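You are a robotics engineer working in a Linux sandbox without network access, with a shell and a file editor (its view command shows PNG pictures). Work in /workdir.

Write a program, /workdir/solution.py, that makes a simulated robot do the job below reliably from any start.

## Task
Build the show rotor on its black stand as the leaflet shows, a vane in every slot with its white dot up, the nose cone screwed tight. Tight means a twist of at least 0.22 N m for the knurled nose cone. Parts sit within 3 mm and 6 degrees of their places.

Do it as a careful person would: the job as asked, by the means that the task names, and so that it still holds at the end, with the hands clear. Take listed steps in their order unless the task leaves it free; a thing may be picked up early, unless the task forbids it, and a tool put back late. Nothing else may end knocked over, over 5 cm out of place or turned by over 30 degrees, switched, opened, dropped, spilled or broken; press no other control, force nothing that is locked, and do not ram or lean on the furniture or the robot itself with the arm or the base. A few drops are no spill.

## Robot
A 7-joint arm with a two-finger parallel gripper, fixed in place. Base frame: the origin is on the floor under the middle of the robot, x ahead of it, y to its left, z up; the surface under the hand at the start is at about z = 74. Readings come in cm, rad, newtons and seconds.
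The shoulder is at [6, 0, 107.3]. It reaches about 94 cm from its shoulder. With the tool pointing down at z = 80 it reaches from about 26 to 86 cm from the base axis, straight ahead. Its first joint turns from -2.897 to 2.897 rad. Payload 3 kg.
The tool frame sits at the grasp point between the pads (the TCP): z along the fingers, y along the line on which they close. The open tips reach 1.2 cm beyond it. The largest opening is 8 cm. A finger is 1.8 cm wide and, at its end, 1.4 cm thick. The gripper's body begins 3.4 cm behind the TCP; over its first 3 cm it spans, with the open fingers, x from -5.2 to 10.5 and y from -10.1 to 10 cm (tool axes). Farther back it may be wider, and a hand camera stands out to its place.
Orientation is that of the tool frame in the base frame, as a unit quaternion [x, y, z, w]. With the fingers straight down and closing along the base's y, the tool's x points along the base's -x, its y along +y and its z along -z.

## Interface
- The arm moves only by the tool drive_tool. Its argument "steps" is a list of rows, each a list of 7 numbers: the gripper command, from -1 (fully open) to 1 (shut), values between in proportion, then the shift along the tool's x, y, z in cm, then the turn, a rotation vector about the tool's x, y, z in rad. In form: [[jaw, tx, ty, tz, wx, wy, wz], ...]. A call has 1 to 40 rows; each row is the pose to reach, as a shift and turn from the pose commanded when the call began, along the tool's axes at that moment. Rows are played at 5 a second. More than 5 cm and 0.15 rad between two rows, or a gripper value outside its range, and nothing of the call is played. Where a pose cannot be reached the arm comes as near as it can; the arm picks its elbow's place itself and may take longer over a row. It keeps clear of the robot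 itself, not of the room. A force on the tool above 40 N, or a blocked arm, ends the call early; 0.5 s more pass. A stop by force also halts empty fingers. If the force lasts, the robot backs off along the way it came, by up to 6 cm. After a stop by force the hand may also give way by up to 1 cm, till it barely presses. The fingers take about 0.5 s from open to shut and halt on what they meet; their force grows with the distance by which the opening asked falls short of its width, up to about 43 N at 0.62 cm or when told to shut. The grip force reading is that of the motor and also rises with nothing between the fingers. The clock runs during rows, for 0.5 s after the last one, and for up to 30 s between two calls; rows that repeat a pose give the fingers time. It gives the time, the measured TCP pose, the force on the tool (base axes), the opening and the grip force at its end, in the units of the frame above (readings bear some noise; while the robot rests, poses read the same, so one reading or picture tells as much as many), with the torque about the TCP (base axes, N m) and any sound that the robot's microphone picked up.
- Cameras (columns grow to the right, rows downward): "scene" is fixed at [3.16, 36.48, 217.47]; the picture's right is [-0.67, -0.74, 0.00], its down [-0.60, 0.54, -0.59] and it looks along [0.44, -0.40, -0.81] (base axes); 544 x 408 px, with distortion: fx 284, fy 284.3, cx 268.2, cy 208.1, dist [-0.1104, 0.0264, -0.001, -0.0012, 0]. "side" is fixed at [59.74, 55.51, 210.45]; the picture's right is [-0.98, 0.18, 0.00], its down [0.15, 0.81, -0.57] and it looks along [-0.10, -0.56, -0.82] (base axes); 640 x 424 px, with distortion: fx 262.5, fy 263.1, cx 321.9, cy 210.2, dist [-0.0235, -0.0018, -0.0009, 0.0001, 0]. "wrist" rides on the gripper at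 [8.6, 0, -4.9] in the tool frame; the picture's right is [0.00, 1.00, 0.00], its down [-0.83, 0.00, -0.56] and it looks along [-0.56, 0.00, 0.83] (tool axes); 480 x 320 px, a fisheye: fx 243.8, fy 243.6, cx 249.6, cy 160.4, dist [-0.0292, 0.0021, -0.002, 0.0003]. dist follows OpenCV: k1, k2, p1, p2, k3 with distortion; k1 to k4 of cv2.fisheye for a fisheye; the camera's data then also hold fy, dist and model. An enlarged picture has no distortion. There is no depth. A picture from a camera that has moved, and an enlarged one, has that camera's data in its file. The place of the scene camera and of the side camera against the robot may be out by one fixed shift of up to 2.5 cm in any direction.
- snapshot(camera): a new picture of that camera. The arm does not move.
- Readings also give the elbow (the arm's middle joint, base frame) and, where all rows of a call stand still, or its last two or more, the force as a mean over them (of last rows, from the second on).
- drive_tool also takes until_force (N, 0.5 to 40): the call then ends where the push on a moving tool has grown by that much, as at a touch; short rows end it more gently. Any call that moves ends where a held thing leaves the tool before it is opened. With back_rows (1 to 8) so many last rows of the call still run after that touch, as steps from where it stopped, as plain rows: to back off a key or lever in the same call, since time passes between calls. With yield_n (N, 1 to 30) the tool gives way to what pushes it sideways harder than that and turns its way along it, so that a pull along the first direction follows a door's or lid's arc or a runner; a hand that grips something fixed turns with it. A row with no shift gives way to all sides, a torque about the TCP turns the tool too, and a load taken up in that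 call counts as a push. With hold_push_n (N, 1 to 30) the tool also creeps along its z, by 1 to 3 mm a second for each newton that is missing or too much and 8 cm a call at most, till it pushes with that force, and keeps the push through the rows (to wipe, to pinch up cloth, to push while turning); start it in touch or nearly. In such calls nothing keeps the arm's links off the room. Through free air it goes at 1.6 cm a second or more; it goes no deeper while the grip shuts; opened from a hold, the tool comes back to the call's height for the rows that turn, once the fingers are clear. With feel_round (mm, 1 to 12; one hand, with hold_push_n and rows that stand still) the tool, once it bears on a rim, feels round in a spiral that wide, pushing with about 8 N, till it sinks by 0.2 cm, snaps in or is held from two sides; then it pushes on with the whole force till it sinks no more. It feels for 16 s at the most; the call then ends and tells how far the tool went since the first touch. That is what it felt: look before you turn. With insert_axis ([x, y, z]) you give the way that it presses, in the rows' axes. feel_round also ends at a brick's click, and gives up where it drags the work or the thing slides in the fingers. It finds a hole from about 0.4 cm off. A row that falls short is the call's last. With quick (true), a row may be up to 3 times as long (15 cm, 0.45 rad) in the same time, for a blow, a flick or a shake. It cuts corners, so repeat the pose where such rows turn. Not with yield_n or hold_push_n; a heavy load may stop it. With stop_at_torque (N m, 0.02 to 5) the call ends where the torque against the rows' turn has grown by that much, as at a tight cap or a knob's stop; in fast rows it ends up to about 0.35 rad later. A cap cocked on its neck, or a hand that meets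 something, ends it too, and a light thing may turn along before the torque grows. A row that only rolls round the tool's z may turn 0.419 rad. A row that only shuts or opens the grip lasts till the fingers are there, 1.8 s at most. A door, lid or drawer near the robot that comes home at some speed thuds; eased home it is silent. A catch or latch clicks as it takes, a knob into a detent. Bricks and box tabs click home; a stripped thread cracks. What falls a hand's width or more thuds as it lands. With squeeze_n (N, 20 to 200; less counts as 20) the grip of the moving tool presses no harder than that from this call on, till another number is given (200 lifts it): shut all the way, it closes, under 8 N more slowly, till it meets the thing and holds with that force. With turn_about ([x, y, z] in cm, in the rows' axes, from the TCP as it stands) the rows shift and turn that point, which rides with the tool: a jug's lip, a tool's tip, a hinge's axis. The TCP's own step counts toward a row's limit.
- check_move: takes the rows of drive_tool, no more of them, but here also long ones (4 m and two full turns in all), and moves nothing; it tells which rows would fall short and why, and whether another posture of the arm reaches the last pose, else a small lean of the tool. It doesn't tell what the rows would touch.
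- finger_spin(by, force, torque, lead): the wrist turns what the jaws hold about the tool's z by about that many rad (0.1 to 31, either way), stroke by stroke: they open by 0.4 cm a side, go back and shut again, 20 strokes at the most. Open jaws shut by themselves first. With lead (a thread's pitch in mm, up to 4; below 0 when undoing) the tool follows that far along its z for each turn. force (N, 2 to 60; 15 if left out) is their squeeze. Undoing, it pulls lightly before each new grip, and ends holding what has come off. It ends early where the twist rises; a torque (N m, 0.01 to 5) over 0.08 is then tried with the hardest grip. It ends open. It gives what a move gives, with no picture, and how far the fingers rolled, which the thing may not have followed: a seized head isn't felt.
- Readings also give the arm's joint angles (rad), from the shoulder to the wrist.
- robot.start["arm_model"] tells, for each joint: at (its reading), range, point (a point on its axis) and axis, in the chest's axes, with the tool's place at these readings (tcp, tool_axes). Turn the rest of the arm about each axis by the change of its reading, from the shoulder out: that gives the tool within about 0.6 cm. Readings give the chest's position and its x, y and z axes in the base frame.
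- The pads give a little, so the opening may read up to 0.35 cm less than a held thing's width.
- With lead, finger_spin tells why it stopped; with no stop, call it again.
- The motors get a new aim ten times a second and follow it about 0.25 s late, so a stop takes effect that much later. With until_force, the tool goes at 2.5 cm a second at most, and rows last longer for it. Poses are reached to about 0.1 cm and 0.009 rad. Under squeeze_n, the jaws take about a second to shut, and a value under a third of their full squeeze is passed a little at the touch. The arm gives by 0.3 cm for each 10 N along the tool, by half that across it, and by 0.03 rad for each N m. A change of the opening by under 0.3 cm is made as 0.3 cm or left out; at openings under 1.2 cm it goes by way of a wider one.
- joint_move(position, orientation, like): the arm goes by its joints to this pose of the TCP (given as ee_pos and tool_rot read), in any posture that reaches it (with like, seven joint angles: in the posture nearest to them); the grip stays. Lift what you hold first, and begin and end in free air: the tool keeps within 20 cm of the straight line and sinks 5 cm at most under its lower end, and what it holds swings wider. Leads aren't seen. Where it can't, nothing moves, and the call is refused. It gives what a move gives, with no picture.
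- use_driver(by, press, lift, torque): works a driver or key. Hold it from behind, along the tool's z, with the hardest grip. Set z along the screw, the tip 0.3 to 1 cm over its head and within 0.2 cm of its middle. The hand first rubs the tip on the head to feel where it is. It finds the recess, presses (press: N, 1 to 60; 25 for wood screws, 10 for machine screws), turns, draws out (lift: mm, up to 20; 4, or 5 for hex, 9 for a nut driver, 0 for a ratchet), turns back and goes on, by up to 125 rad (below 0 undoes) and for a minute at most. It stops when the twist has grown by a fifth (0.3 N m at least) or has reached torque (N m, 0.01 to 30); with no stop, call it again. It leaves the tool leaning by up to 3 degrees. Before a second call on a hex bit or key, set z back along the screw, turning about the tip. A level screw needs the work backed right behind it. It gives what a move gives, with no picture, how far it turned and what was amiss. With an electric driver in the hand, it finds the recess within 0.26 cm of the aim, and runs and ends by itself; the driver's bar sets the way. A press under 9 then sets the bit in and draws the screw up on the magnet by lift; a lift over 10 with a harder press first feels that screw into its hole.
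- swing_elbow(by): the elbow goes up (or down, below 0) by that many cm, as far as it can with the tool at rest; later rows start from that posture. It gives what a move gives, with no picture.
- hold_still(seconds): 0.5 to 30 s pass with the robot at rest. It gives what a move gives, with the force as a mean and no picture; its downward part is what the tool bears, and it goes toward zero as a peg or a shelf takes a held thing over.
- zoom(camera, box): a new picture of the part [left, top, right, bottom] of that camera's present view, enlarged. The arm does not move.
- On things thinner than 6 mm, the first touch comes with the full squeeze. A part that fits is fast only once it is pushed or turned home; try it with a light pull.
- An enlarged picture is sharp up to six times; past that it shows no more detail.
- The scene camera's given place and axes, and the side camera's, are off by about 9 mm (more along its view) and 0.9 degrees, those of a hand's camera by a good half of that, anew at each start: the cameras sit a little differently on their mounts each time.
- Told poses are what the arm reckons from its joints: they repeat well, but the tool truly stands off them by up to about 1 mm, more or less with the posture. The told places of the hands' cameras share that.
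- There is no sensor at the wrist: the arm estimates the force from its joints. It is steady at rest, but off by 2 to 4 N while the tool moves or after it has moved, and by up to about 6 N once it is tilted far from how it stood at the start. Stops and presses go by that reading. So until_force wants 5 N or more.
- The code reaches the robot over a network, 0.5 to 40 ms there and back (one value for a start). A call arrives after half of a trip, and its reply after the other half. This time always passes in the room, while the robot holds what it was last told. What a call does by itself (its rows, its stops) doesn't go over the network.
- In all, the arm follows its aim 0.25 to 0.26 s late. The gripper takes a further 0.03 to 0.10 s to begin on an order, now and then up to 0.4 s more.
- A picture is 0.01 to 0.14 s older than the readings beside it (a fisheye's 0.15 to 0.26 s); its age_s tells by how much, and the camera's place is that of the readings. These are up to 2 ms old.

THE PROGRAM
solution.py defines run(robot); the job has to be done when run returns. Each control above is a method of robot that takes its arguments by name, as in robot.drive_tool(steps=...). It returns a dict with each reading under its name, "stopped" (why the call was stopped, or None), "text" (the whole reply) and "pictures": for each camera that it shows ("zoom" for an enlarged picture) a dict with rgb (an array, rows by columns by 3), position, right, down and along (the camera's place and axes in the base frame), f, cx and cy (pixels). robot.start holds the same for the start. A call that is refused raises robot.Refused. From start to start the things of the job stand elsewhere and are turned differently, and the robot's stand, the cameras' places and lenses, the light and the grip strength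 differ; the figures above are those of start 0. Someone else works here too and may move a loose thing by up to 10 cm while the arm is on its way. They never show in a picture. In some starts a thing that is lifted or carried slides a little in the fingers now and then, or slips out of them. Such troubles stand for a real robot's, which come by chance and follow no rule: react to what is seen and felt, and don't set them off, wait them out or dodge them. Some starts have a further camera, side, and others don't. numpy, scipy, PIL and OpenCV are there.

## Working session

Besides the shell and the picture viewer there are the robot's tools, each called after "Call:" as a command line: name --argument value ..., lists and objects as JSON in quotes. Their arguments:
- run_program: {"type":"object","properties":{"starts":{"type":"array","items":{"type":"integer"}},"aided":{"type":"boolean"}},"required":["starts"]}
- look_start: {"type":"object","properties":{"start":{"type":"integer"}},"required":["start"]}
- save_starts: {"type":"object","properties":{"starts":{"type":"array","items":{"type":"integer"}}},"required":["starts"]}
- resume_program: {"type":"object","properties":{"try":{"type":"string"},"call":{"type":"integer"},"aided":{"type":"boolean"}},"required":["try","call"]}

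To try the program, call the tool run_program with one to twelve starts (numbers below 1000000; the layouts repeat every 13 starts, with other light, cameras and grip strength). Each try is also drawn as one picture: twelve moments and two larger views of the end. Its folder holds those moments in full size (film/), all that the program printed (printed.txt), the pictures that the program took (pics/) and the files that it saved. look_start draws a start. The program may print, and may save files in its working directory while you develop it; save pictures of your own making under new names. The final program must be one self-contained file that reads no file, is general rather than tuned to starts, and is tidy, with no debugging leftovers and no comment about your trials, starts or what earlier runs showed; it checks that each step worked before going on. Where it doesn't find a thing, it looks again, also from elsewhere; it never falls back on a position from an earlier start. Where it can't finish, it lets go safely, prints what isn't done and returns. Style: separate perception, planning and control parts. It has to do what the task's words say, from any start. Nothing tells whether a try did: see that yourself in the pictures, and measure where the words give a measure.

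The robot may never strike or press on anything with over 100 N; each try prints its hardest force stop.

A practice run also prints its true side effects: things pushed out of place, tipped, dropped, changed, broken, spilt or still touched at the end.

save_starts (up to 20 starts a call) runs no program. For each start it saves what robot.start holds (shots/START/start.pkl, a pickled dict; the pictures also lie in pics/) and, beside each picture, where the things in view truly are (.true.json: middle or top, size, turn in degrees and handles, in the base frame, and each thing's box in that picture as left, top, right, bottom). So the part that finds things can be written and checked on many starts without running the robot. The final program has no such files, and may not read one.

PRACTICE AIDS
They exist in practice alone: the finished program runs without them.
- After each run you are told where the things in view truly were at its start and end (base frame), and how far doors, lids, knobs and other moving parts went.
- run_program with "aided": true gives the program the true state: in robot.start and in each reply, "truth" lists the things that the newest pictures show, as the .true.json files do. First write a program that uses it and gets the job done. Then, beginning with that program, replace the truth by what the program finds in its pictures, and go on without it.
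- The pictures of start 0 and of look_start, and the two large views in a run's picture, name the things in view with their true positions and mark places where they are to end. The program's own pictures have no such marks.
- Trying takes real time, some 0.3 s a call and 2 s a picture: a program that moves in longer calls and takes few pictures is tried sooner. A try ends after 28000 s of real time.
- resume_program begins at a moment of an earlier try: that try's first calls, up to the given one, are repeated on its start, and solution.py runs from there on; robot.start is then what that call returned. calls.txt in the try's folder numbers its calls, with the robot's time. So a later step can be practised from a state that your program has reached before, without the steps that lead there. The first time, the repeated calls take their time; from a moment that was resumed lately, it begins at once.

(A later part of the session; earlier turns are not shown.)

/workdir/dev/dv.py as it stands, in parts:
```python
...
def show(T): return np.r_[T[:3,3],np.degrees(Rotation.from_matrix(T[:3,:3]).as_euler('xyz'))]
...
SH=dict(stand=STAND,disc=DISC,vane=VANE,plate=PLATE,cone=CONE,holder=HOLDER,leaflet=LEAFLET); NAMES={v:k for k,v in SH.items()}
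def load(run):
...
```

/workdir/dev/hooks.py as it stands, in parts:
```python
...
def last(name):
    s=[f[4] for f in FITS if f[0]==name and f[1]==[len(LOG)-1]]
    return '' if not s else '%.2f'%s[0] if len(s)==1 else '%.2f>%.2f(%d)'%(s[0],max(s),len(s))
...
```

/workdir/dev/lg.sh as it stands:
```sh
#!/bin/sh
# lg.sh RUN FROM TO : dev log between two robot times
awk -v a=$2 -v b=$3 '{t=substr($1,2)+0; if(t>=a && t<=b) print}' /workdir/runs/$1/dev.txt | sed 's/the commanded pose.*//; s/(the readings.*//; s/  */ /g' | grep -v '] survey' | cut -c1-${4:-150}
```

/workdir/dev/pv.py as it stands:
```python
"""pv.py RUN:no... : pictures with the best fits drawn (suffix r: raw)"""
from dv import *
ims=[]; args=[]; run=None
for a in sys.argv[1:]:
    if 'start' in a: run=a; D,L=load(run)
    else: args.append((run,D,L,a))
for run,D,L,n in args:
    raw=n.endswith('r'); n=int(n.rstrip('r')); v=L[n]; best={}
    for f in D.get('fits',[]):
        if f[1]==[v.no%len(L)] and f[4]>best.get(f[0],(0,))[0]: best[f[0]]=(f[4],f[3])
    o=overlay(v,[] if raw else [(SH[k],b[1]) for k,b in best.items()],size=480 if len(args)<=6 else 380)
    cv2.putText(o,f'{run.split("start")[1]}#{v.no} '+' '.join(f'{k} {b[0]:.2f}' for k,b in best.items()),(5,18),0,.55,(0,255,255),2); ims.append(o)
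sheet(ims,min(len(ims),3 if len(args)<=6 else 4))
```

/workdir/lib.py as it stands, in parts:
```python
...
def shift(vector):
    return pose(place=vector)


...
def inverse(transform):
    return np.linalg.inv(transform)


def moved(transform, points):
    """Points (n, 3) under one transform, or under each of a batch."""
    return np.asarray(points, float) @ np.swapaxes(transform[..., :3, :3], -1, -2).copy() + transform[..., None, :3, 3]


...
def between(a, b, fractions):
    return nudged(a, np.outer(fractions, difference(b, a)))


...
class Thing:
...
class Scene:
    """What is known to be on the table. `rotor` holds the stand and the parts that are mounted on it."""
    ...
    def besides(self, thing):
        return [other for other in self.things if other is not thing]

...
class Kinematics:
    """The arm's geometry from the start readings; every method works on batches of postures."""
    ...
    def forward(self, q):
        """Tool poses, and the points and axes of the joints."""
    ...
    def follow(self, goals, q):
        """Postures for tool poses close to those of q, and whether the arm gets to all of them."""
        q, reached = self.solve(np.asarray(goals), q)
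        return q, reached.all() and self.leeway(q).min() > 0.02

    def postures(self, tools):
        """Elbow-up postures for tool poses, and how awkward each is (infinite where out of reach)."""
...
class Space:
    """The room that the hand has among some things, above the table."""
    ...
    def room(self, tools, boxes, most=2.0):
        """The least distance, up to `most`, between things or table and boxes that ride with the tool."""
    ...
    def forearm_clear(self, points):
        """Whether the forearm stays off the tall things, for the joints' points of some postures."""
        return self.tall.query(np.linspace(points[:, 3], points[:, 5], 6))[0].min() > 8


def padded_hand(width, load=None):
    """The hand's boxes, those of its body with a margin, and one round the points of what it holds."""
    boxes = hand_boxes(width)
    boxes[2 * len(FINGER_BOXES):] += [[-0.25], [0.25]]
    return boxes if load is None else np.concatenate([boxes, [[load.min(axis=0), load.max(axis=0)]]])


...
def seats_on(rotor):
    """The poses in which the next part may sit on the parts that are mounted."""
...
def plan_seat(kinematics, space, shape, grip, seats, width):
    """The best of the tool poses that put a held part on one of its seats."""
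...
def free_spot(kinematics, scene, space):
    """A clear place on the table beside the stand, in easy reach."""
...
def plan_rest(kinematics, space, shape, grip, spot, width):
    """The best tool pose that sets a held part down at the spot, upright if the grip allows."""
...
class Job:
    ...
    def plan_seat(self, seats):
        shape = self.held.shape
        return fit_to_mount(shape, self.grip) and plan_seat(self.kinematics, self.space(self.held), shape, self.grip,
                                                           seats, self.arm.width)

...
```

```bash
cd /workdir && dev/lg.sh 014_start7 0 2000 130 | head -120
```

```text
[34] cal 62.53 -19.09 74.02 -0.1 0.0 89.9
[62] #12 inspect vane True 51.50 -14.55 74.07 0.5 1.3 -57.3 sup 0.77
[69] #13 grip 2.93 -0.02 1.55 -5.0 -9.9 179.7 w 0.43 sup 0.69 z 7.15
[69] set down
[80] #14 inspect disc True 55.58 -6.43 74.05 0.0 -0.0 86.1 sup 0.70>0.72(6)
[87] #15 grip 0.01 0.01 3.58 -0.0 -0.0 93.7 w 3.78 sup 0.70 z 7.00
[93] #16 grip 0.01 0.02 3.58 -0.0 -0.1 93.7 w 3.78 sup 0.68 z 11.44
[93] lined up: base 0.63 corr [ 0. 0.04 -0.43 0. 0. 0. ] q [-0.3 0.4 0. 2. -0. 0.7 -0.4]
[98] #17 grip 0.01 0.01 3.58 -0.0 0.0 93.7 w 3.78 sup 0.71 z 5.03
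[102] #18 MOUNTED 1 0.02 0.01 0.05 0.0 0.0 0.3 sup 0.74
[107] #19 inspect vane True 70.74 -19.81 74.09 0.6 1.2 -33.1 sup 0.40>0.74(7)
[116] #20 grip 3.20 -0.04 1.62 -6.5 -10.9 179.8 w 0.43 sup 0.69 z 7.06
[124] #21 grip 3.19 -0.05 1.63 -6.6 -10.7 179.9 w 0.43 sup 0.72 z 7.99
[124] lined up: base 0.79 corr [-0.05 0.04 -0.51 0. -0. 0. ] q [-0.2 0.5 0. 2. -0.3 0.7 -1.5]
[127] #22 grip 3.24 -0.05 1.59 -6.5 -10.1 179.7 w 0.43 sup 0.64>0.65(14) z 5.40
[131] #23 MOUNTED 2 -0.02 0.01 0.06 0.5 5.6 0.0 sup 0.63>0.63(13)
[138] #24 inspect vane True 51.96 -30.06 74.06 0.6 1.3 15.1 sup 0.70
[138] #25 inspect vane True 56.18 -39.53 74.05 0.7 1.4 70.7 sup 0.75
[145] #26 grip 2.94 -0.02 1.57 -5.2 -9.1 179.6 w 0.43 sup 0.66>0.66(15) z 7.22
[153] #27 grip 2.94 -0.01 1.56 -5.1 -9.4 179.8 w 0.43 sup 0.72 z 7.91
[153] lined up: base 0.82 corr [-0.06 0.03 -0.46 -0. -0.01 0.01] q [-0.3 0.4 0.1 2.3 -0.4 0.5 -2.1]
[155] #28 grip 3.01 -0.02 1.53 -5.2 -8.7 179.5 w 0.43 sup 0.66>0.66(14) z 5.37
[160] #29 MOUNTED 3 -0.07 0.02 0.14 0.8 6.0 0.0 sup 0.71
[160] grasp cost 1.9
[165] #30 inspect vane True 75.25 -6.29 74.55 0.8 1.5 179.9 sup 0.60>0.61(19)
[174] #31 grip 2.68 -0.01 1.47 -3.8 1.5 178.3 w 0.42 sup 0.59>0.60(15) z 7.50
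[180] #32 grip 2.69 -0.01 1.46 -4.1 1.4 178.5 w 0.42 sup 0.65>0.65(14) z 7.93
[180] lined up: base 0.78 corr [-0.04 0.02 -0.45 -0.01 0. 0.01] q [-0.3 0.4 0. 2.2 -0.1 0.5 -3. ]
[185] #33 grip 2.72 -0.01 1.21 -28.1 6.7 157.9 w 0.42 sup 0.27>0.43(14) z 6.31
[188] #34 grip 2.92 -0.03 2.06 -5.1 28.2 177.2 w 0.42 sup 0.18>0.38(14) z 10.43
[188] !! #34 the vane has turned in the fingers <mount lower line_up> 0.18>0.38(14)
[191] #35 grip 2.94 0.01 2.06 -4.6 28.2 179.0 w 0.42 sup 0.47>0.48(14) z 10.43
[191] set down
[200] line stopped in row 9: the force on the tool changed by off [ 0.04 -0.03 0.37 0. 0. -0. ] F [-1.1 -0.1 2.2] T [0.24, 0.2, -0
[224] #40 inspect vane True 65.51 -32.12 74.03 0.4 1.1 -84.9 sup 0.74
[224] #41 inspect vane True 56.25 -39.54 74.04 -0.0 1.4 71.1 sup 0.81
[230] #42 grip 2.92 -0.05 1.99 -5.8 -10.4 179.4 w 0.42 sup 0.71 z 7.18
[234] swing the held thing left the tool; 
[234] !! #42 the arm did not arrive (the held thing left the tool; 
[256] #47 inspect vane True 56.23 -39.51 74.08 0.3 1.2 71.0 sup 0.74
[262] #48 grip 2.99 -0.02 1.56 -5.3 -9.3 179.7 w 0.43 sup 0.66>0.69(4) z 7.12
[268] #49 grip 2.97 -0.02 1.59 -5.4 -9.7 179.9 w 0.43 sup 0.67>0.67(14) z 7.85
[268] lined up: base 0.79 corr [-0. 0.02 -0.41 -0. -0.01 0.01] q [-0.4 0.3 0.1 2.4 -0.4 0.3 -2.8]
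[272] #50 grip 3.04 -0.03 1.55 -5.7 -8.9 179.6 w 0.43 sup 0.68>0.68(2) z 5.38
[275] #51 MOUNTED 4 -0.12 0.03 0.23 0.7 6.3 0.0 sup 0.70
[282] #52 inspect vane True 38.62 -17.94 74.09 0.7 1.4 -20.7 sup 0.74
[288] #53 grip 2.96 -0.01 1.55 -4.9 -10.0 179.8 w 0.43 sup 0.67>0.68(15) z 7.20
[296] #54 grip 2.96 -0.01 1.56 -5.1 -10.5 -180.0 w 0.43 sup 0.71 z 7.85
[296] lined up: base 0.78 corr [-0.03 0.01 -0.37 -0. -0.01 0. ] q [ 0.2 0.4 -0.5 2.3 0.8 0.3 1.9]
[298] #55 grip 3.03 -0.04 1.54 -6.6 -9.2 179.1 w 0.43 sup 0.67>0.70(8) z 5.41
[302] #56 MOUNTED 5 -0.11 -0.01 0.20 0.3 5.7 -0.1 sup 0.78
[308] #57 inspect vane True 45.88 -6.77 74.12 0.3 1.2 56.7 sup 0.71
[314] #58 grip 2.92 -0.03 1.58 -5.0 -10.0 179.7 w 0.43 sup 0.66>0.70(3) z 7.16
[322] #59 grip 2.90 -0.02 1.58 -5.1 -10.2 179.8 w 0.43 sup 0.64>0.64(14) z 7.94
[322] lined up: base 0.76 corr [ 0.01 -0.02 -0.49 0. -0. 0.01] q [-0.4 0.4 -0. 2.2 0.4 0.4 1.4]
[325] #60 grip 2.96 -0.02 1.55 -5.3 -9.5 179.6 w 0.43 sup 0.58>0.58(14) z 5.37
[329] #61 MOUNTED 6 -0.05 -0.07 0.23 0.1 6.3 0.5 sup 0.81
[329] grasp cost 4.9
[336] #62 inspect vane True 78.49 -31.44 74.09 0.1 1.3 -80.5 sup 0.65>0.65(19)
[336] grasp cost 4.9
[345] line stopped in row 5: the held thing left the tool; th off [0.01 0.02 0.03 0. 0. 0. ] F [-0.1 -0.6 -1.2] T [0.3, -0.06, -0.
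[345] !! #62 the arm did not arrive (stopped in row 5: the held thing left the tool; 
[369] #67 inspect vane True 50.65 -40.68 74.08 0.5 1.4 134.0 sup 0.75
[376] #68 grip 2.93 -0.03 1.66 -5.1 -9.5 179.4 w 0.43 sup 0.66>0.69(4) z 7.06
[385] #69 grip 2.91 -0.03 1.69 -5.5 -9.5 179.5 w 0.43 sup 0.67>0.67(14) z 7.84
[385] lined up: base 0.71 corr [-0.04 0.02 -0.39 0. -0.01 0.01] q [-0.5 0.5 0. 2. 0.3 0.7 0.9]
[388] #70 grip 2.97 -0.02 1.63 -5.8 -9.4 179.7 w 0.43 sup 0.61>0.61(14) z 5.35
[392] #71 MOUNTED 7 -0.06 -0.01 0.16 0.4 5.8 0.0 sup 0.76
[392] grasp cost 8.1
[397] #72 inspect vane True 75.80 -36.07 76.01 -109.1 11.9 -60.4 sup 0.41>0.76(7)
[397] grasp cost 12.3
[404] #73 inspect vane True 75.87 -36.03 76.09 -108.8 12.3 -60.0 sup 0.68
[404] grasp cost 12.2
[412] #74 grip 0.86 -1.02 1.17 -91.8 -1.7 156.7 w 2.37 sup 0.60>0.69(4) z 9.11
[412] set down
[421] line stopped in row 9: the force on the tool changed by off [ 0.02 0.03 0.04 -0. 0. -0. ] F [ 0.4 -0.5 -1.7] T [0.31, -0.05,
[423] grasp cost 8.2
[430] #75 inspect vane True 39.97 -21.95 75.09 -89.6 3.9 39.6 sup 0.72
[430] grasp cost 8.2
[437] #76 grip 3.14 -0.47 1.11 140.3 -89.5 -55.1 w 6.38 sup 0.66>0.66(15) z 8.16
[437] set down
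[451] grasp cost 4.1
[457] #77 inspect vane True 38.59 -20.62 75.04 -90.2 3.2 4.0 sup 0.74
[457] grasp cost 4.5
[461] #78 inspect vane True 38.63 -20.62 75.05 -90.3 3.1 4.0 sup 0.73
[461] grasp cost 4.5
[467] #79 grip 3.16 -0.79 1.20 0.4 40.6 -92.0 w 6.38 sup 0.72 z 7.98
[467] set down
[485] #80 inspect vane True 38.38 -18.34 74.12 0.6 1.3 -25.4 sup 0.76
[491] #81 grip 3.00 -0.04 1.63 -6.2 -9.8 179.7 w 0.43 sup 0.65>0.66(15) z 7.12
[497] #82 grip 3.00 -0.03 1.62 -6.1 -9.9 179.8 w 0.43 sup 0.71 z 7.84
[497] lined up: base 0.73 corr [-0.02 -0.01 -0.41 0. 0.01 0. ] q [-0.4 0.7 0. 1.7 0.2 0.9 0.4]
[500] #83 grip 3.04 -0.02 1.59 -6.3 -9.7 179.8 w 0.43 sup 0.65>0.65(14) z 5.38
[504] #84 MOUNTED 8 -0.02 0.03 0.13 1.2 5.9 -0.2 sup 0.71
[504] grasp cost 4.2
[510] #85 inspect vane True 58.53 -47.78 75.01 90.5 1.4 6.9 sup 0.62>0.77(7)
[510] grasp cost 8.0
[516] #86 inspect vane True 58.56 -47.90 75.10 90.7 1.6 7.3 sup 0.75
[516] grasp cost 8.0
[522] #87 grip 3.18 0.49 1.18 -67.4 89.4 24.4 w 6.37 sup 0.71 z 8.00
[522] set down
[534] grasp cost 4.1
[539] #88 inspect vane True 39.00 -16.80 74.92 89.5 1.0 -21.5 sup 0.68>0.68(7)
[539] grasp cost 4.1
[547] #89 grip 3.18 0.86 1.20 -0.8 42.6 90.8 w 6.36 sup 0.70 z 7.87
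[547] set down
[548] line stopped in row 3: the held thing left the tool; th off [-0.02 0. -0.1 -0. 0. -0. ] F [ 2.3 0. -2.4] T [0.59, 0.28, -0.2
[548] !! #89 the arm did not arrive (stopped in row 3: the held thing left the tool; 
[559] grasp cost 10.5
[570] #94 inspect vane True 52.97 -21.40 75.20 -90.2 4.2 173.6 sup 0.51>0.79(7)
[570] grasp cost 7.4
[576] #95 inspect vane True 52.96 -21.39 75.10 -90.2 3.8 173.6 sup 0.66>0.74(7)
[576] grasp cost 7.4
[583] #96 grip 1.85 -1.98 1.55 1.3 38.6 -76.9 w 0.32 sup 0.33>0.63(15) z 7.34
[583] set down
[602] #97 inspect vane True 38.55 -18.20 74.15 0.8 1.5 -8.7 sup 0.70
[608] #98 grip 2.95 -0.01 1.57 -5.1 -10.1 179.9 w 0.43 sup 0.68>0.68(3) z 7.19
[614] #99 grip 2.93 -0.03 1.61 -5.6 -9.9 179.8 w 0.43 sup 0.67>0.67(14) z 7.87
[614] lined up: base 0.73 corr [-0.02 0.01 -0.39 0.01 -0.01 -0.01] q [-0.4 0.7 0. 1.6 0.1 1. -0.1]
[618] #100 grip 3.01 -0.01 1.54 -5.8 -9.6 179.8 w 0.43 sup 0.59>0.59(14) z 5.37
```

```bash
cd /workdir && for s in 3 6 10; do echo "== $s"; grep -n -B4 -m2 -E "no free way|did not arrive \(None" runs/014_start$s/dev.txt | sed 's/the commanded pose.*//; s/  */ /g' | cut -c1-190; done
```

```text
== 3
54-[286] #52 MOUNTED 5 -0.14 0.07 0.24 0.6 6.2 0.1 sup 0.81
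55-[286] grasp cost 1.9
56-[291] #53 inspect vane True 70.14 36.01 74.34 0.9 1.2 -179.9 sup 0.72
57-[298] #54 grip 2.94 -0.03 2.09 -5.5 -10.5 179.5 w 0.4 sup 0.77 z 7.50
58:[298] !! #54 no free way <lower line_up travel> 0.77
--
60-[299] set down
61-[320] survey #59 v(78,50) v(58,44) v(81,-10) v(58,-11) v(43,31) v(49,-15) p(48,-3) c(69,-22) l(86,16) h(67,36) h(67,-6)
62-[328] #60 inspect vane True 39.96 28.95 73.98 1.0 1.4 39.9 sup 0.71
63-[334] #61 grip 2.92 0.01 1.61 -5.5 -10.1 -179.8 w 0.4 sup 0.73 z 7.18
64:[334] !! #61 no free way <lower line_up travel> 0.73
== 6
71-[329] #68 grip 2.92 -0.02 1.56 -5.6 -10.4 -179.9 w 0.42 sup 0.72 z 7.88
72-[329] lined up: base 0.80 corr [ 0.04 -0.1 -0.4 0. -0. 0.01] q [ 0.8 0.3 -0.5 2.5 0.8 0.2 1.8]
73-[332] #69 grip 2.96 -0.03 1.56 -5.2 -10.3 179.9 w 0.42 sup 0.72 z 5.34
74-[335] #70 MOUNTED 6 -0.07 0.04 0.17 0.5 6.5 0.2 sup 0.84
75:[336] !! #70 no free way <mount fetch pick travel> 
76-[349] survey #74 v(82,43) v(67,49) v(33,8) v(55,-13) v(44,-23) p(46,7) c(42,-13) l(86,9) h(66,35) h(67,-4)
77-[359] #75 inspect vane True 36.34 7.91 74.03 0.3 1.1 -178.5 sup 0.78
78-[365] #76 grip 2.85 -0.02 1.48 -4.5 1.9 178.4 w 0.42 sup 0.65>0.66(15) z 7.08
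79:[365] !! #76 no free way <lower line_up travel> 0.65>0.66(15)
== 10
71-[314] #59 grip 0.02 0.01 3.57 0.1 0.4 70.7 w 3.75 sup 0.78 z 13.02
72-[314] !! #59 the disc does not go on <build persist mount lower> 0.78
73-[315] #60 grip 0.02 0.01 3.57 0.1 0.4 70.7 w 3.75 sup 0.78 z 13.01
74-[315] set down
75:[315] !! #60 no free way <free_hand set_down travel> 0.78
76-[317] #61 grip 0.02 0.01 3.57 0.1 0.4 70.7 w 3.75 sup 0.78 z 13.01
77-[317] set down
78:[317] !! #61 no free way <free_hand set_down travel> 0.78
```

```bash
cd /workdir && grep -h -i -E "refus|joint_move" runs/014_start3/calls.txt | head -5 | cut -c1-400; head -5 runs/014_start3/calls.txt | cut -c1-200; ls runs/014_start3; for s in 1 2 3 4 5 6 7 8 9 10 11 12; do echo -n "$s: "; grep -c "left the tool.*<" runs/014_start$s/dev.txt; done
```

```text
1 2.5 s joint_move
5 6.5 s joint_move
6 8.6 s joint_move
9 11.4 s joint_move
13 14.2 s joint_move
1 2.5 s joint_move
2 3.4 s drive_tool
3 3.4 s zoom
4 3.6 s zoom
5 6.5 s joint_move
calls.txt
dev.txt
film
film.png
log.pkl
pics
printed.txt
solution.py
1: 1
2: 0
3: 0
4: 0
5: 5
6: 0
7: 3
8: 1
9: 0
10: 0
11: 1
12: 0
```

```bash
cd /workdir && cat >> dev/dv.py <<'EOF'
def scene_at(D,n):
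    sc=Scene(); sc.table=D['table']; sc.held=None
    for nm,T,k in D['scenes'][n]:
        t=Thing(SH[nm],T); (sc.rotor if k=='r' else sc.furniture if nm in('holder','leaflet') else sc.loose).append(t)
        if k=='h': sc.held=t
    return sc
def kin(D): return Kinematics(D['start'])
EOF
cat > dev/t20.py <<'EOF'
from dv import *
for run,n in (('014_start3',54),('014_start6',76),('014_start10',60)):
    D,L=load(run); sc=scene_at(D,n); K=kin(D); v=L[n]; th=sc.held; grip=inverse(v.tool)@th.pose
    sp=Space(sc.besides(th),sc.table); q,c=K.postures(v.tool[None]); print(run,'start',show(v.tool),q[0],c)
    seats=seats_on(sc.rotor)
    if th.shape is VANE:
        plan=plan_seat(K,sp,th.shape,grip,seats,v.width); goal=shift(5.15*Z)@plan.tool; gq=plan.joints
    else:
        spot=free_spot(K,sc,sp); plan=plan_rest(K,sp,th.shape,grip,spot,v.width); goal=shift(4*Z)@plan.tool; gq=plan.joints
    print('goal',show(goal),gq)
    boxes=padded_hand(v.width,moved(grip,th.shape.cloud)); start=v.tool; joints=q[0]
    print('room ends',sp.room([start],boxes),sp.room([goal],boxes))
    for height in sp.table + np.array([0, 13, 17, 23, 32, 42]):
        ends = np.array([shift(Z * max(0, height - end[2, 3])) @ end for end in (start, goal)])
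        (first, last), reached = K.follow(ends, np.array([joints, gq]))
        tools, points, _ = K.forward(np.linspace(first, last, 4 + int(8 * np.abs(last - first).max())))
        straight = np.concatenate([between(start, ends[0], [0.3, 0.6]), between(goal, ends[1], [0.3, 0.6])])
        print(height,reached,sp.forearm_clear(points),round(sp.room(tools,boxes),2),round(sp.room(straight,boxes),2),first.round(1),last.round(1))
EOF
python3 dev/t20.py; dev/lg.sh 014_start10 0 316 150 | cut -c1-130 | awk 'NR<=40'
```

```text
014_start3 start [  67.11    36.08    83.38  -179.941  -11.944    0.357] [ 0.543  0.723  0.     1.694 -0.201  0.553 -2.443] [0.]
goal [  53.946   10.897   93.418 -179.012  -10.629   54.613] [ 1.103  0.217 -0.85   2.472  0.672  0.48   1.868]
room ends -2.1189617755741352 1.4052400588989258
73.87887285720231 False True -2.12 -2.12 [ 0.5  0.7  0.   1.7 -0.2  0.6 -2.4] [ 1.2  0.  -1.   2.5  0.3  0.5  2.1]
86.87887285720231 False True 0.89 -0.13 [ 0.5  0.7  0.   1.7 -0.2  0.6 -2.5] [ 1.2  0.  -1.   2.5  0.3  0.5  2.1]
90.87887285720231 False True 0.99 0.91 [ 0.5  0.6  0.   1.7 -0.2  0.7 -2.5] [ 1.2  0.  -1.   2.5  0.3  0.5  2.1]
96.87887285720231 False True 2.0 2.0 [ 0.5  0.5  0.   1.7 -0.2  0.8 -2.5] [ 1.3 -0.1 -1.1  2.5  0.   0.6  2.4]
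105.87887285720231 False True 2.0 2.0 [ 0.5  0.4  0.   1.6 -0.2  1.  -2.5] [ 1.2 -0.4 -1.   2.4 -0.2  0.9  2.6]
115.87887285720231 False True 2.0 2.0 [ 0.5  0.4  0.1  1.4 -0.1  1.2 -2.5] [ 1.2 -0.5 -0.8  2.2 -0.2  1.1  2.6]
014_start6 start [ 33.53    7.86   82.49  179.99    0.128   1.387] [ 0.278 -0.1    0.     3.066  0.002  0.178 -2.89 ] [inf]
goal [  57.587   10.02    93.009 -179.7      1.255   90.151] [ 0.195  0.247  0.     2.304 -0.036  0.6    1.793]
room ends -0.08215367080381952 1.4642865657806396
74.0277039976184 False True -0.97 -0.08 [ 0.3 -0.1 -0.   3.1  0.   0.2 -2.9] [ 0.2  0.1  0.   2.3 -0.   0.7  1.8]
87.0277039976184 False True 0.72 1.46 [ 0.3 -0.3  0.   3.1  0.   0.4 -2.9] [ 0.2  0.1  0.   2.3 -0.   0.7  1.8]
91.0277039976184 False True 1.3 1.46 [ 0.3 -0.5 -0.   3.1  0.   0.6 -2.9] [ 0.2  0.1  0.   2.3 -0.   0.7  1.8]
97.0277039976184 True True 2.0 2.0 [ 0.3 -0.7 -0.   3.   0.   0.9 -2.9] [ 0.2  0.1  0.   2.3 -0.   0.8  1.8]
106.0277039976184 True True 2.0 2.0 [ 0.3 -0.9 -0.   2.8  0.   1.2 -2.9] [ 0.2 -0.   0.   2.2 -0.   1.   1.8]
116.0277039976184 True True 2.0 2.0 [ 0.3 -0.9 -0.   2.6  0.   1.4 -2.9] [ 0.2 -0.1  0.   2.  -0.   1.3  1.8]
014_start10 start [  50.59    44.84    90.52   179.73     0.026 -162.171] [0.787 0.451 0.    1.894 0.006 0.794 0.472] [0.]
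goal [  38.672   20.939   81.499 -179.912    0.374   70.726] [-0.045  0.347  0.45   2.67  -0.758  0.223 -3.247]
room ends 2.0 2.0
73.93921760014855 True True 0.04 2.0 [ 0.8  0.5 -0.   1.9  0.   0.8  0.5] [-0.2  0.2  0.7  2.7 -0.5  0.3 -3.5]
86.93921760014855 False True 2.0 2.0 [ 0.8  0.5 -0.   1.9  0.   0.8  0.5] [-0.4 -0.1  1.   2.8  0.2  0.4 -3.9]
90.93921760014855 False True 2.0 2.0 [ 0.8  0.4 -0.   1.9  0.   0.8  0.5] [-0.3 -0.3  1.   2.7  0.4  0.6 -4.1]
96.93921760014855 False True 2.0 2.0 [ 0.8  0.4 -0.   1.9  0.   0.9  0.5] [-0.3 -0.5  0.9  2.7  0.5  0.9 -4.2]
105.93921760014855 False True 2.0 2.0 [ 0.8  0.3 -0.   1.8  0.   1.1  0.5] [-0.2 -0.6  0.7  2.6  0.5  1.1 -4.2]
115.93921760014855 False True 2.0 2.0 [ 0.8  0.2 -0.   1.5  0.   1.4  0.5] [-0.2 -0.7  0.6  2.4  0.4  1.4 -4.2]
[42] cal 50.64 44.92 73.94 -0.0 0.1 127.2
[72] #12 inspect vane True 61.80 47.05 74.24 -12.2 3.3 58.0 sup 0.70
[77] #13 inspect vane True 61.69 47.03 74.36 -11.0 3.8 58.1 sup 0.65>0.65(19)
[87] #14 grip 2.94 -0.10 2.39 -6.7 -8.9 179.2 w 0.37 sup 0.73 z 7.48
[87] set down
[95] line stopped in row 9: the force on the tool changed by off [ 0.04 -0. 0.07 -0. 0. 0. ] F [-0.8 0.5 1.5] T [-0.13, -0.07, 0.1
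[105] #15 inspect vane True 61.97 56.63 73.89 0.1 1.0 161.0 sup 0.63>0.65(13)
[115] #16 grip 3.65 -0.04 1.51 -9.5 -9.7 179.6 w 0.44 sup 0.26>0.68(15) z 7.25
[115] set down
[131] #17 inspect disc True 35.38 48.12 73.97 0.1 0.0 148.2 sup 0.76>0.78(6)
[138] #18 grip 0.02 0.01 3.55 -0.2 -0.2 91.8 w 3.75 sup 0.77 z 7.03
[143] #19 grip 0.02 0.01 3.55 -0.1 -0.2 91.8 w 3.75 sup 0.75 z 11.41
[143] lined up: base 0.68 corr [-0.03 -0.01 -0.41 -0. 0. -0. ] q [ 0.8 0.5 -0. 1.9 0. 0.8 0.1]
[146] line stopped in row 10: the force on the tool changed b off [ 0.06 -0. 4.03 -0. -0. -0. ] F [ 0.3 -1.2 -0.3] T [0.1, 0.12, 0
[146] #20 grip 0.02 0.01 3.55 -0.1 -0.1 91.8 w 3.75 sup 0.75 z 8.92
[148] #21 grip 0.01 0.01 3.55 -0.1 -0.1 91.7 w 3.75 sup 0.74 z 12.96
[151] #22 grip 0.02 0.01 3.55 -0.1 -0.2 91.7 w 3.75 sup 0.76 z 11.37
[151] lined up: base 0.68 corr [-0.02 -0.04 -0.38 -0. 0. -0. ] q [ 0.8 0.5 -0. 1.9 0. 0.8 0.1]
[154] line stopped in row 9: the force on the tool changed by off [ 0.04 0.04 4. -0. -0. -0. ] F [ 0.1 -0.6 -0.3] T [0.14, -0.05, 
[154] #23 grip 0.02 0.01 3.55 -0.1 -0.1 91.7 w 3.75 sup 0.75 z 8.92
[156] #24 grip 0.02 0.01 3.55 -0.1 -0.1 91.7 w 3.75 sup 0.75 z 13.00
[160] #25 grip 0.02 0.01 3.55 -0.1 -0.1 91.7 w 3.75 sup 0.76 z 11.43
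[160] lined up: base 0.68 corr [-0.04 -0.03 -0.42 -0. -0. 0.01] q [0.8 0.5 0. 1.9 0. 0.8 0.1]
[163] line stopped in row 10: the force on the tool changed b off [0.03 0.05 4.05 0. 0. 0. ] F [ 0. 0.3 -0.9] T [-0.02, -0.03, 0.1
[163] #26 grip 0.02 0.01 3.55 -0.0 0.1 91.5 w 3.75 sup 0.76 z 8.93
[165] #27 grip 0.02 0.01 3.55 -0.1 0.1 91.6 w 3.75 sup 0.75 z 12.96
[165] !! #27 the disc does not go on <build persist mount lower> 0.75
[167] #28 grip 0.02 0.01 3.55 -0.1 0.1 91.6 w 3.75 sup 0.75 z 12.95
[167] set down
[178] line stopped in row 9: the force on the tool changed by off [ 0.03 0.02 0.03 -0. 0. -0. ] F [-0.4 0.1 -2.4] T [-0.08, -0.06,
[208] #33 inspect disc True 38.76 20.93 74.00 0.1 0.0 140.0 sup 0.76>0.78(6)
[214] #34 grip 0.01 -0.01 3.52 -0.1 -0.2 70.1 w 3.75 sup 0.77 z 7.13
[220] #35 grip 0.01 -0.01 3.52 -0.1 -0.1 70.1 w 3.75 sup 0.77 z 11.38
[220] lined up: base 0.68 corr [ 0. -0.04 -0.35 -0. 0. -0.01] q [ 0.8 0.5 -0. 1.9 0. 0.8 0.5]
[223] line stopped in row 9: the force on the tool changed by off [ 0.07 -0.03 3.98 -0. 0. -0. ] F [-1.9 -0.2 0.1] T [-0.01, -0.2,
[223] #36 grip 0.01 -0.01 3.52 -0.1 -0.0 70.1 w 3.75 sup 0.77 z 8.93
[226] #37 grip 0.01 -0.01 3.52 -0.1 -0.1 70.2 w 3.75 sup 0.77 z 13.07
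[229] #38 grip 0.01 -0.01 3.52 -0.1 -0.1 70.2 w 3.75 sup 0.78 z 11.34
[229] lined up: base 0.68 corr [-0. -0.02 -0.32 0. 0. -0.01] q [ 0.8 0.5 0. 1.9 -0. 0.8 0.5]
[232] line stopped in row 10: the force on the tool changed b off [ 0.07 -0.04 3.94 -0. -0. -0. ] F [-1. -0.9 1. ] T [-0.05, -0.04
```

```bash
cd /workdir && python3 dev/pv.py 014_start7 32 33r 34r 35 21 22
```

```text
(no output)
```

View /workdir/v.png

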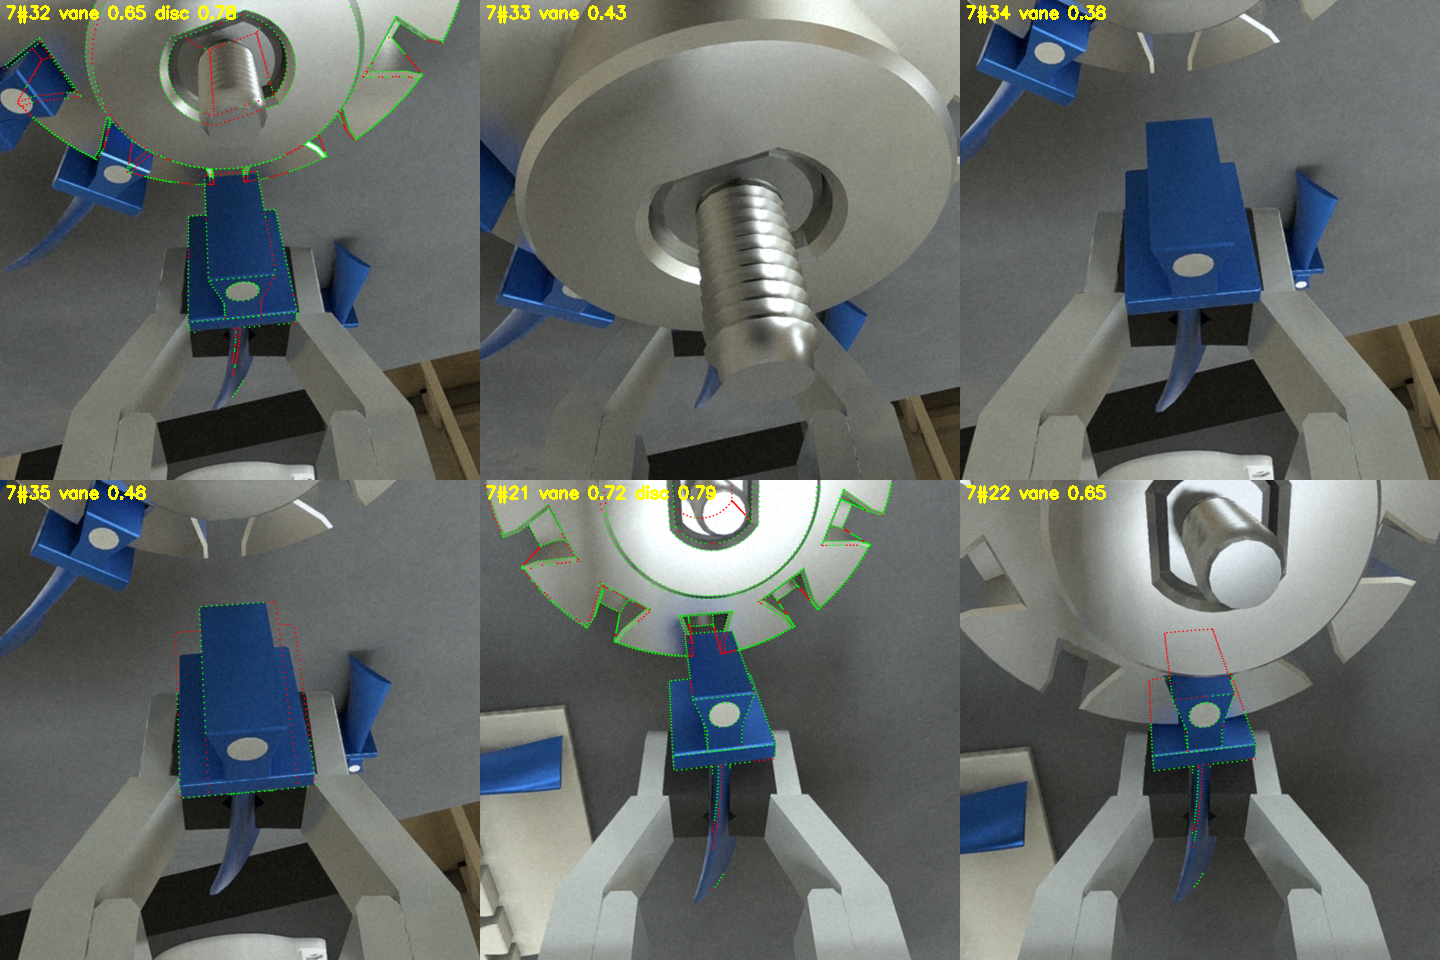

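```bash
cd /workdir && for s in 1 5 8 11; do echo "== $s"; grep -B3 -A3 -E "left the tool.*" runs/014_start$s/dev.txt | grep -v -E "^(the|--|\[[0-9]+\] +grasp cost)" | sed 's/the commanded pose.*//; s/(the readings.*//; s/  */ /g; s/the held thing left the tool/LEFT/' | grep -v '] survey' | grep -v '!!.*LEFT' | cut -c1-105; done 2>&1 | head -70
```

```text
== 1
[384] !! #75 the arm did not arrive (the force on the tool passed its limit at 44 N 
[385] #76 grip 3.77 -0.55 1.42 -1.4 7.6 166.9 w 0.43 sup 0.41>0.48(14) z 6.23
[385] set down
[387] line stopped in row 3: LEFT; th off [-0.23 -0.44 -0.06 -0. 0. 0.02] F [ 0.6 -1. -1.4] T [0.12, -0.0
[387] !! #76 the same step failed again and again <run run build persist> 0.41>0.48(14)
== 5
[72] #14 inspect vane True 68.00 16.43 74.02 0.1 1.0 -123.5 sup 0.79
[79] #15 grip 3.56 -0.04 1.38 -9.8 1.8 178.0 w 0.44 sup 0.66>0.79(3) z 7.17
[79] set down
[84] swing LEFT; 
[112] #20 inspect disc True 35.71 22.95 74.01 -0.1 -0.1 83.3 sup 0.80>0.83(6)
[119] #21 grip -0.02 0.02 3.54 -0.0 -0.1 141.8 w 3.76 sup 0.83 z 6.98
[208] #34 inspect vane True 48.18 11.54 74.03 -1.0 1.9 -178.6 sup 0.70
[213] #35 inspect vane True 48.21 11.54 74.07 -0.8 2.3 -178.4 sup 0.70
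[219] #36 grip 2.91 -0.04 1.64 -5.5 -9.8 179.9 w 0.42 sup 0.74 z 7.08
[222] swing LEFT; 
[248] #41 inspect vane True 42.97 13.36 75.14 89.6 2.9 94.0 sup 0.78
[275] #44 grip 3.21 0.79 1.23 1.1 42.6 90.6 w 6.38 sup 0.83 z 7.94
[275] set down
[281] swing LEFT; 
[305] #49 inspect vane True 53.03 30.06 75.53 96.6 4.0 -113.8 sup 0.70
[433] #70 MOUNTED 6 -0.06 -0.05 0.13 0.1 6.3 0.3 sup 0.80
[440] #71 inspect vane True 54.39 -12.28 74.12 0.7 1.3 -0.3 sup 0.77
[447] #72 grip 2.91 -0.03 1.61 -5.6 -10.6 -179.8 w 0.42 sup 0.73 z 7.05
[448] swing LEFT; 
[469] #77 inspect vane True 55.76 -8.71 75.00 90.9 1.3 28.8 sup 0.67>0.82(7)
[477] #78 inspect vane True 55.76 -8.69 75.05 90.7 1.3 28.3 sup 0.79
[483] line stopped in row 5: LEFT; th off [-0.05 0. -0.09 -0. -0. -0. ] F [ 0.6 -1.4 1.7] T [-0.03, -0.09
[504] #83 inspect vane True 57.59 -6.75 75.07 37.3 13.8 36.7 sup 0.31>0.76(8)
== 8
[160] #28 inspect vane True 53.54 13.59 74.09 0.8 1.3 -17.6 sup 0.76
[166] #29 grip 2.95 -0.04 1.60 -5.4 -9.6 179.7 w 0.44 sup 0.78 z 7.10
[169] swing LEFT; 
[198] #34 inspect vane True 62.38 8.15 75.53 89.8 6.3 137.4 sup 0.86
== 11
[406] !! #85 the arm did not arrive (the force on the tool passed its limit at 47 N 
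[407] #86 grip 3.85 -0.29 3.09 -15.7 33.0 167.8 w 0.4 sup 0.41>0.73(2) z 7.17
[407] set down
[409] swing LEFT; 
[478] #103 inspect vane True 51.02 -16.53 74.02 0.2 1.2 -112.0 sup 0.81
[484] #104 grip 2.99 -0.05 1.70 -6.0 -10.1 179.7 w 0.42 sup 0.79 z 7.05
```

```bash
cd /workdir && cat > dev/t21.py <<'EOF'
import re,glob,numpy as np
for s in range(1,13):
    prev=None; out=[]
    for l in open(f'/workdir/runs/014_start{s}/dev.txt'):
        m=re.match(r'\[(\d+)\]\s+#(\d+) grip (\S+) (\S+) (\S+) (\S+) (\S+) (\S+) w (\S+) sup (\S+) z (\S+)',l)
        if 'inspect' in l: prev=None
        if m:
            v=np.array([float(x) for x in m.groups()[2:8]]); sup=float(re.sub(r'\(.*','',m.group(10)).split('>')[-1])
            if prev is not None and sup>0.55:
                d=v-prev; d[3:]=(d[3:]+180)%360-180
                if np.abs(d[:3]).max()>0.2 or np.abs(d[3:]).max()>4: out.append(f'#{m.group(2)} w{m.group(9)} z{m.group(11)} {d.round(2)}')
            if sup>0.55: prev=v
    if out: print(s,*out,sep='\n   ')
EOF
python3 dev/t21.py
```

```text
1
   #72 w0.43 z5.60 [  0.2   -0.56   0.02   6.1    3.5  -13.6 ]
   #73 w0.43 z5.69 [-0.02 -0.17 -0.01  2.4  -0.2  -6.  ]
5
   #113 w0.4 z12.65 [ -1.15   2.    -2.04 -21.5   29.7  -28.  ]
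   #114 w0.4 z12.94 [ 0.2   0.18 -0.27  1.8   4.1  -0.8 ]
6
   #40 w0.39 z5.62 [-0.21  0.22 -0.23  7.2   1.    4.2 ]
   #41 w0.39 z9.42 [ 0.14 -0.16  0.28 -7.3  -0.6  -2.8 ]
8
   #105 w0.37 z6.14 [ 0.68  0.04 -0.81  4.3  -0.3   3.1 ]
   #106 w0.37 z9.49 [-0.69 -0.04  0.82 -4.3   0.6  -3.  ]
11
   #42 w0.42 z9.67 [  0.18  -0.08   0.52  -3.6  -15.6    2.4 ]
   #86 w0.4 z7.17 [  1.14  -0.26   1.6  -11.2   31.2  -10.6 ]
   #105 w0.42 z8.84 [ 0.02  0.01 -0.11  0.4   4.9  -0.4 ]
   #126 w0.42 z8.69 [-0.01  0.02 -0.06  0.5   4.8  -0.2 ]
12
   #32 w0.75 z5.59 [  1.29  -0.03  -0.15  -1.3    1.3  -10.2 ]
   #33 w0.96 z5.51 [ 0.    0.04  0.14  0.4  -0.4  -6.8 ]
   #36 w1.39 z5.57 [-0.03  0.01  0.03  0.8  -1.5  -4.2 ]
```

```bash
cd /workdir && dev/lg.sh 014_start5 500 720 120 | grep -v "^the" | head -42; echo; dev/lg.sh 014_start11 200 250 120 | head -14;  echo; dev/lg.sh 014_start11 478 500 120 | head
```

```text
[504] #83 inspect vane True 57.59 -6.75 75.07 37.3 13.8 36.7 sup 0.31>0.76(8)
[510] #84 inspect vane True 57.56 -6.76 75.08 37.0 13.5 36.6 sup 0.73
[516] #85 grip 2.82 -0.03 2.17 -5.8 -0.0 179.8 w 0.42 sup 0.33>0.47(15) z 7.18
[522] #86 grip 2.93 -0.00 1.57 -5.1 -8.8 -179.8 w 0.42 sup 0.52>0.73(3) z 8.02
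[524] #87 grip 2.90 -0.01 1.53 -4.8 -10.0 180.0 w 0.42 sup 0.78 z 7.45
[524] lined up: base 0.85 corr [-0.04 -0.04 -0.08 0.02 -0. -0. ] q [ 0.6 0.4 -0.3 2.3 0.7 0.4 1.2]
[527] line stopped in row 8: the force on the tool changed by off [ 0. 0.04 0.13 -0. -0. 0. ] F [-0.1 0.9 0.1] T [-0.22,
[527] #88 grip 2.92 -0.00 1.50 -4.7 -9.6 180.0 w 0.42 sup 0.75 z 5.34
[530] #89 MOUNTED 7 -0.09 -0.01 0.25 0.7 5.6 -0.1 sup 0.83
[535] #90 inspect vane True 54.85 50.45 74.11 0.9 1.2 0.2 sup 0.75
[541] #91 grip 2.97 -0.02 1.56 -5.8 -9.4 -179.7 w 0.42 sup 0.74 z 7.25
[547] #92 grip 2.96 -0.03 1.59 -5.7 -8.9 -180.0 w 0.42 sup 0.79 z 7.83
[548] #93 grip 2.95 -0.04 1.60 -5.7 -8.8 179.7 w 0.42 sup 0.77 z 7.48
[548] lined up: base 0.82 corr [ 0.02 -0.04 -0.02 -0. 0. -0. ] q [ 0.2 0.4 -0. 2.2 0.4 0.5 0.8]
[551] line stopped in row 8: the force on the tool changed by off [ 0. 0.03 0.1 0. -0. 0. ] F [ 1.1 -0.1 1.8] T [-0.05, 
[551] #94 grip 3.01 -0.04 1.57 -5.2 -8.2 179.3 w 0.42 sup 0.70 z 5.34
[554] #95 MOUNTED 8 -0.07 0.05 0.21 1.5 6.1 0.0 sup 0.76
[563] #96 inspect vane True 66.46 -19.94 74.04 -0.5 1.5 -165.1 sup 0.78
[572] #97 inspect vane True 66.44 -19.90 74.05 -1.1 1.7 -164.7 sup 0.73
[578] #98 grip 3.19 -0.07 1.73 -6.8 -21.5 -179.4 w 0.44 sup 0.84 z 7.14
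[583] #99 grip 3.21 -0.07 1.72 -7.4 -21.8 -178.8 w 0.44 sup 0.81 z 7.89
[583] lined up: base 0.80 corr [-0.01 0.16 -0.45 0.01 -0. 0.02] q [0.2 0.6 0. 1.8 0.3 1. 0.3]
[586] #100 grip 3.21 -0.06 1.71 -7.7 -21.7 -178.6 w 0.44 sup 0.73 z 5.30
[589] #101 MOUNTED 9 -0.03 0.05 0.16 0.9 5.6 -0.3 sup 0.77
[593] #102 inspect vane True 69.40 -17.75 74.10 0.6 1.2 -34.3 sup 0.78
[599] #103 grip 2.93 -0.04 1.63 -5.7 -9.8 179.9 w 0.42 sup 0.76 z 7.13
[603] #104 grip 2.93 -0.04 1.63 -5.8 -9.8 -180.0 w 0.42 sup 0.78 z 7.88
[603] lined up: base 0.76 corr [-0.09 0.12 -0.4 -0. 0. 0.01] q [ 0.3 0.6 0. 1.9 0.1 0.9 -0.1]
[606] #105 grip 2.94 -0.04 1.63 -6.0 -9.4 179.8 w 0.42 sup 0.71 z 5.31
[609] #106 MOUNTED 10 -0.02 0.04 0.15 1.2 5.9 0.0 sup 0.74
[609] grasp cost 2.5
[614] #107 inspect vane True 56.42 58.94 74.10 -0.1 1.0 35.0 sup 0.74
[614] grasp cost 2.5
[620] #108 grip 2.70 -0.09 2.28 -6.1 3.6 177.7 w 0.4 sup 0.77 z 7.13
[625] #109 grip 2.68 -0.09 2.30 -5.9 3.7 177.6 w 0.4 sup 0.80 z 7.83
[626] #110 grip 2.70 -0.09 2.29 -6.0 3.8 177.6 w 0.4 sup 0.83 z 7.41
[626] lined up: base 0.82 corr [ 0.01 -0.01 0.04 -0. 0. 0. ] q [ 0.3 0.5 0. 2.1 0.2 0.6 -0.7]
[629] #111 grip 1.42 0.32 1.70 -22.4 19.1 166.5 w 0.4 sup 0.37>0.51(14) z 6.54
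[632] #112 grip 0.89 1.48 1.07 -26.9 25.6 150.1 w 0.4 sup 0.36>0.46(14) z 11.51
[632] !! #112 the vane has turned in the fingers <mount lower line_up> 0.36>0.46(14)
[634] #113 grip 1.55 1.91 0.25 -27.5 33.5 149.6 w 0.4 sup 0.39>0.57(14) z 12.65
[634] set down

[204] #40 grip 2.94 -0.03 1.59 -5.6 -9.8 -179.9 w 0.42 sup 0.71 z 7.25
[209] line None off [ 0.15 -0.03 0.47 -0. 0.01 0. ] F [ 0.1 -0.8 8.7] T [0.18, 0.35, 0.06] q [ 0.22 0.52 -0.01 1.97 0.25
[209] !! #40 the arm did not arrive (None) <lower line_up move> 0.71
[210] #41 grip 3.19 -0.01 2.29 -8.0 -18.1 -175.3 w 0.42 sup 0.31>0.49(14) z 7.21
[210] set down
[213] line None off [-0.18 0.02 -0.47 -0. -0. -0. ] F [-1.6 0.6 0.2] T [0.16, -0.19, -0.01] q [ 0.22 0.46 -0.02 1.98 0.2
[213] !! #41 the arm did not arrive (None) <set_down travel move> 0.31>0.49(14)
[214] #42 grip 3.12 -0.11 2.11 -9.2 -25.4 -177.5 w 0.42 sup 0.54>0.79(3) z 9.67
[214] set down
[221] line stopped in row 9: the force on the tool changed by off [ 0.01 -0.03 0.18 0. -0. -0. ] F [ 1.3 0.1 -1.2] T [0.
[242] #47 inspect vane True 39.98 29.06 74.04 0.6 1.4 39.5 sup 0.49>0.72(7)
[249] #48 grip 2.97 -0.04 1.62 -5.5 -10.1 180.0 w 0.42 sup 0.71 z 7.16

[478] #103 inspect vane True 51.02 -16.53 74.02 0.2 1.2 -112.0 sup 0.81
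[484] #104 grip 2.99 -0.05 1.70 -6.0 -10.1 179.7 w 0.42 sup 0.79 z 7.05
[492] line None off [ 0.11 0.15 0.61 -0. -0.01 -0. ] F [-0.8 0. 12.9] T [-0.24, -0.11, 0.11] q [ 0.41 0.35 0.04 2.25 -0.
[492] !! #104 the arm did not arrive (None) <lower line_up move> 0.79
[493] #105 grip 3.01 -0.04 1.59 -5.6 -5.2 179.3 w 0.42 sup 0.47>0.69(3) z 8.84
[493] set down
[499] line stopped in row 9: the force on the tool changed by off [ 0.02 0.07 0.29 0. -0. -0. ] F [0.3 1.3 0.4] T [0.07,
```

```bash
cd /workdir && for s in 1 2 3 4 5 6 7 8 9 10 11 12; do echo "== $s: $(grep '!!' runs/014_start$s/dev.txt | sed 's/.*#[0-9]* //; s/ <.*//; s/(the.*//; s/(stopped.*//' | sort | uniq -c | sed 's/  */ /g' | tr '\n' ';')"; grep -m3 "inspect.*False" runs/014_start$s/dev.txt; done | cut -c1-330
```

```text
== 1:  1 no part can be taken; 6 the arm did not arrive ; 2 the disc does not go on; 1 the same step failed again and again; 2 the vane is not in the fingers as it should be;
[90]  #15 inspect cone False 50.42 63.02 73.99 -0.0 -0.0 0.1 sup 0.23>0.26(13)
== 2:  1 the same step failed again and again; 8 the vane cannot be taken the right way;
== 3:  5 no free way; 9 the arm did not arrive (None); 1 the same step failed again and again; 2 the vane is not in the fingers as it should be;
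[116]  #18 inspect cone False 69.34 28.81 73.88 0.0 0.0 0.6 sup 0.32>0.32(13)
== 4:  1 the same step failed again and again; 8 the vane was not found; 1 the vane's pose is unclear;
== 5:  5 the arm did not arrive ; 1 the same step failed again and again; 1 the vane has turned in the fingers; 8 there is no way to set the vane down;
== 6:  9 no free way; 1 the same step failed again and again; 1 the vane does not go on; 2 the vane is not in the fingers as it should be;
== 7:  3 the arm did not arrive ; 1 the vane has turned in the fingers;
== 8:  1 the arm did not arrive ; 1 the vane has turned in the fingers; 2 the vane is not in the fingers as it should be;
== 9:  9 the nose cone is not where it was; 1 the same step failed again and again;
[66]  #12 inspect cone False 71.42 -1.58 73.96 -0.0 -0.0 1.3 sup 0.08>0.08(13)
[480]  #95 inspect cone False 77.14 0.68 73.95 0.0 -0.0 0.2 sup 0.28>0.30(13)
[503]  #100 inspect cone False 77.17 0.69 73.95 0.0 -0.0 -0.3 sup 0.29>0.30(13)
== 10:  6 no free way; 3 the disc does not go on; 1 the same step failed again and again;
== 11:  4 the arm did not arrive ; 6 the arm did not arrive (None); 1 the same step failed again and again; 1 the vane has turned in the fingers; 1 the vane is not in the fingers as it should be;
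== 12:  8 the arm did not arrive ; 1 the same step failed again and again; 2 the vane is not in the fingers as it should be;
```

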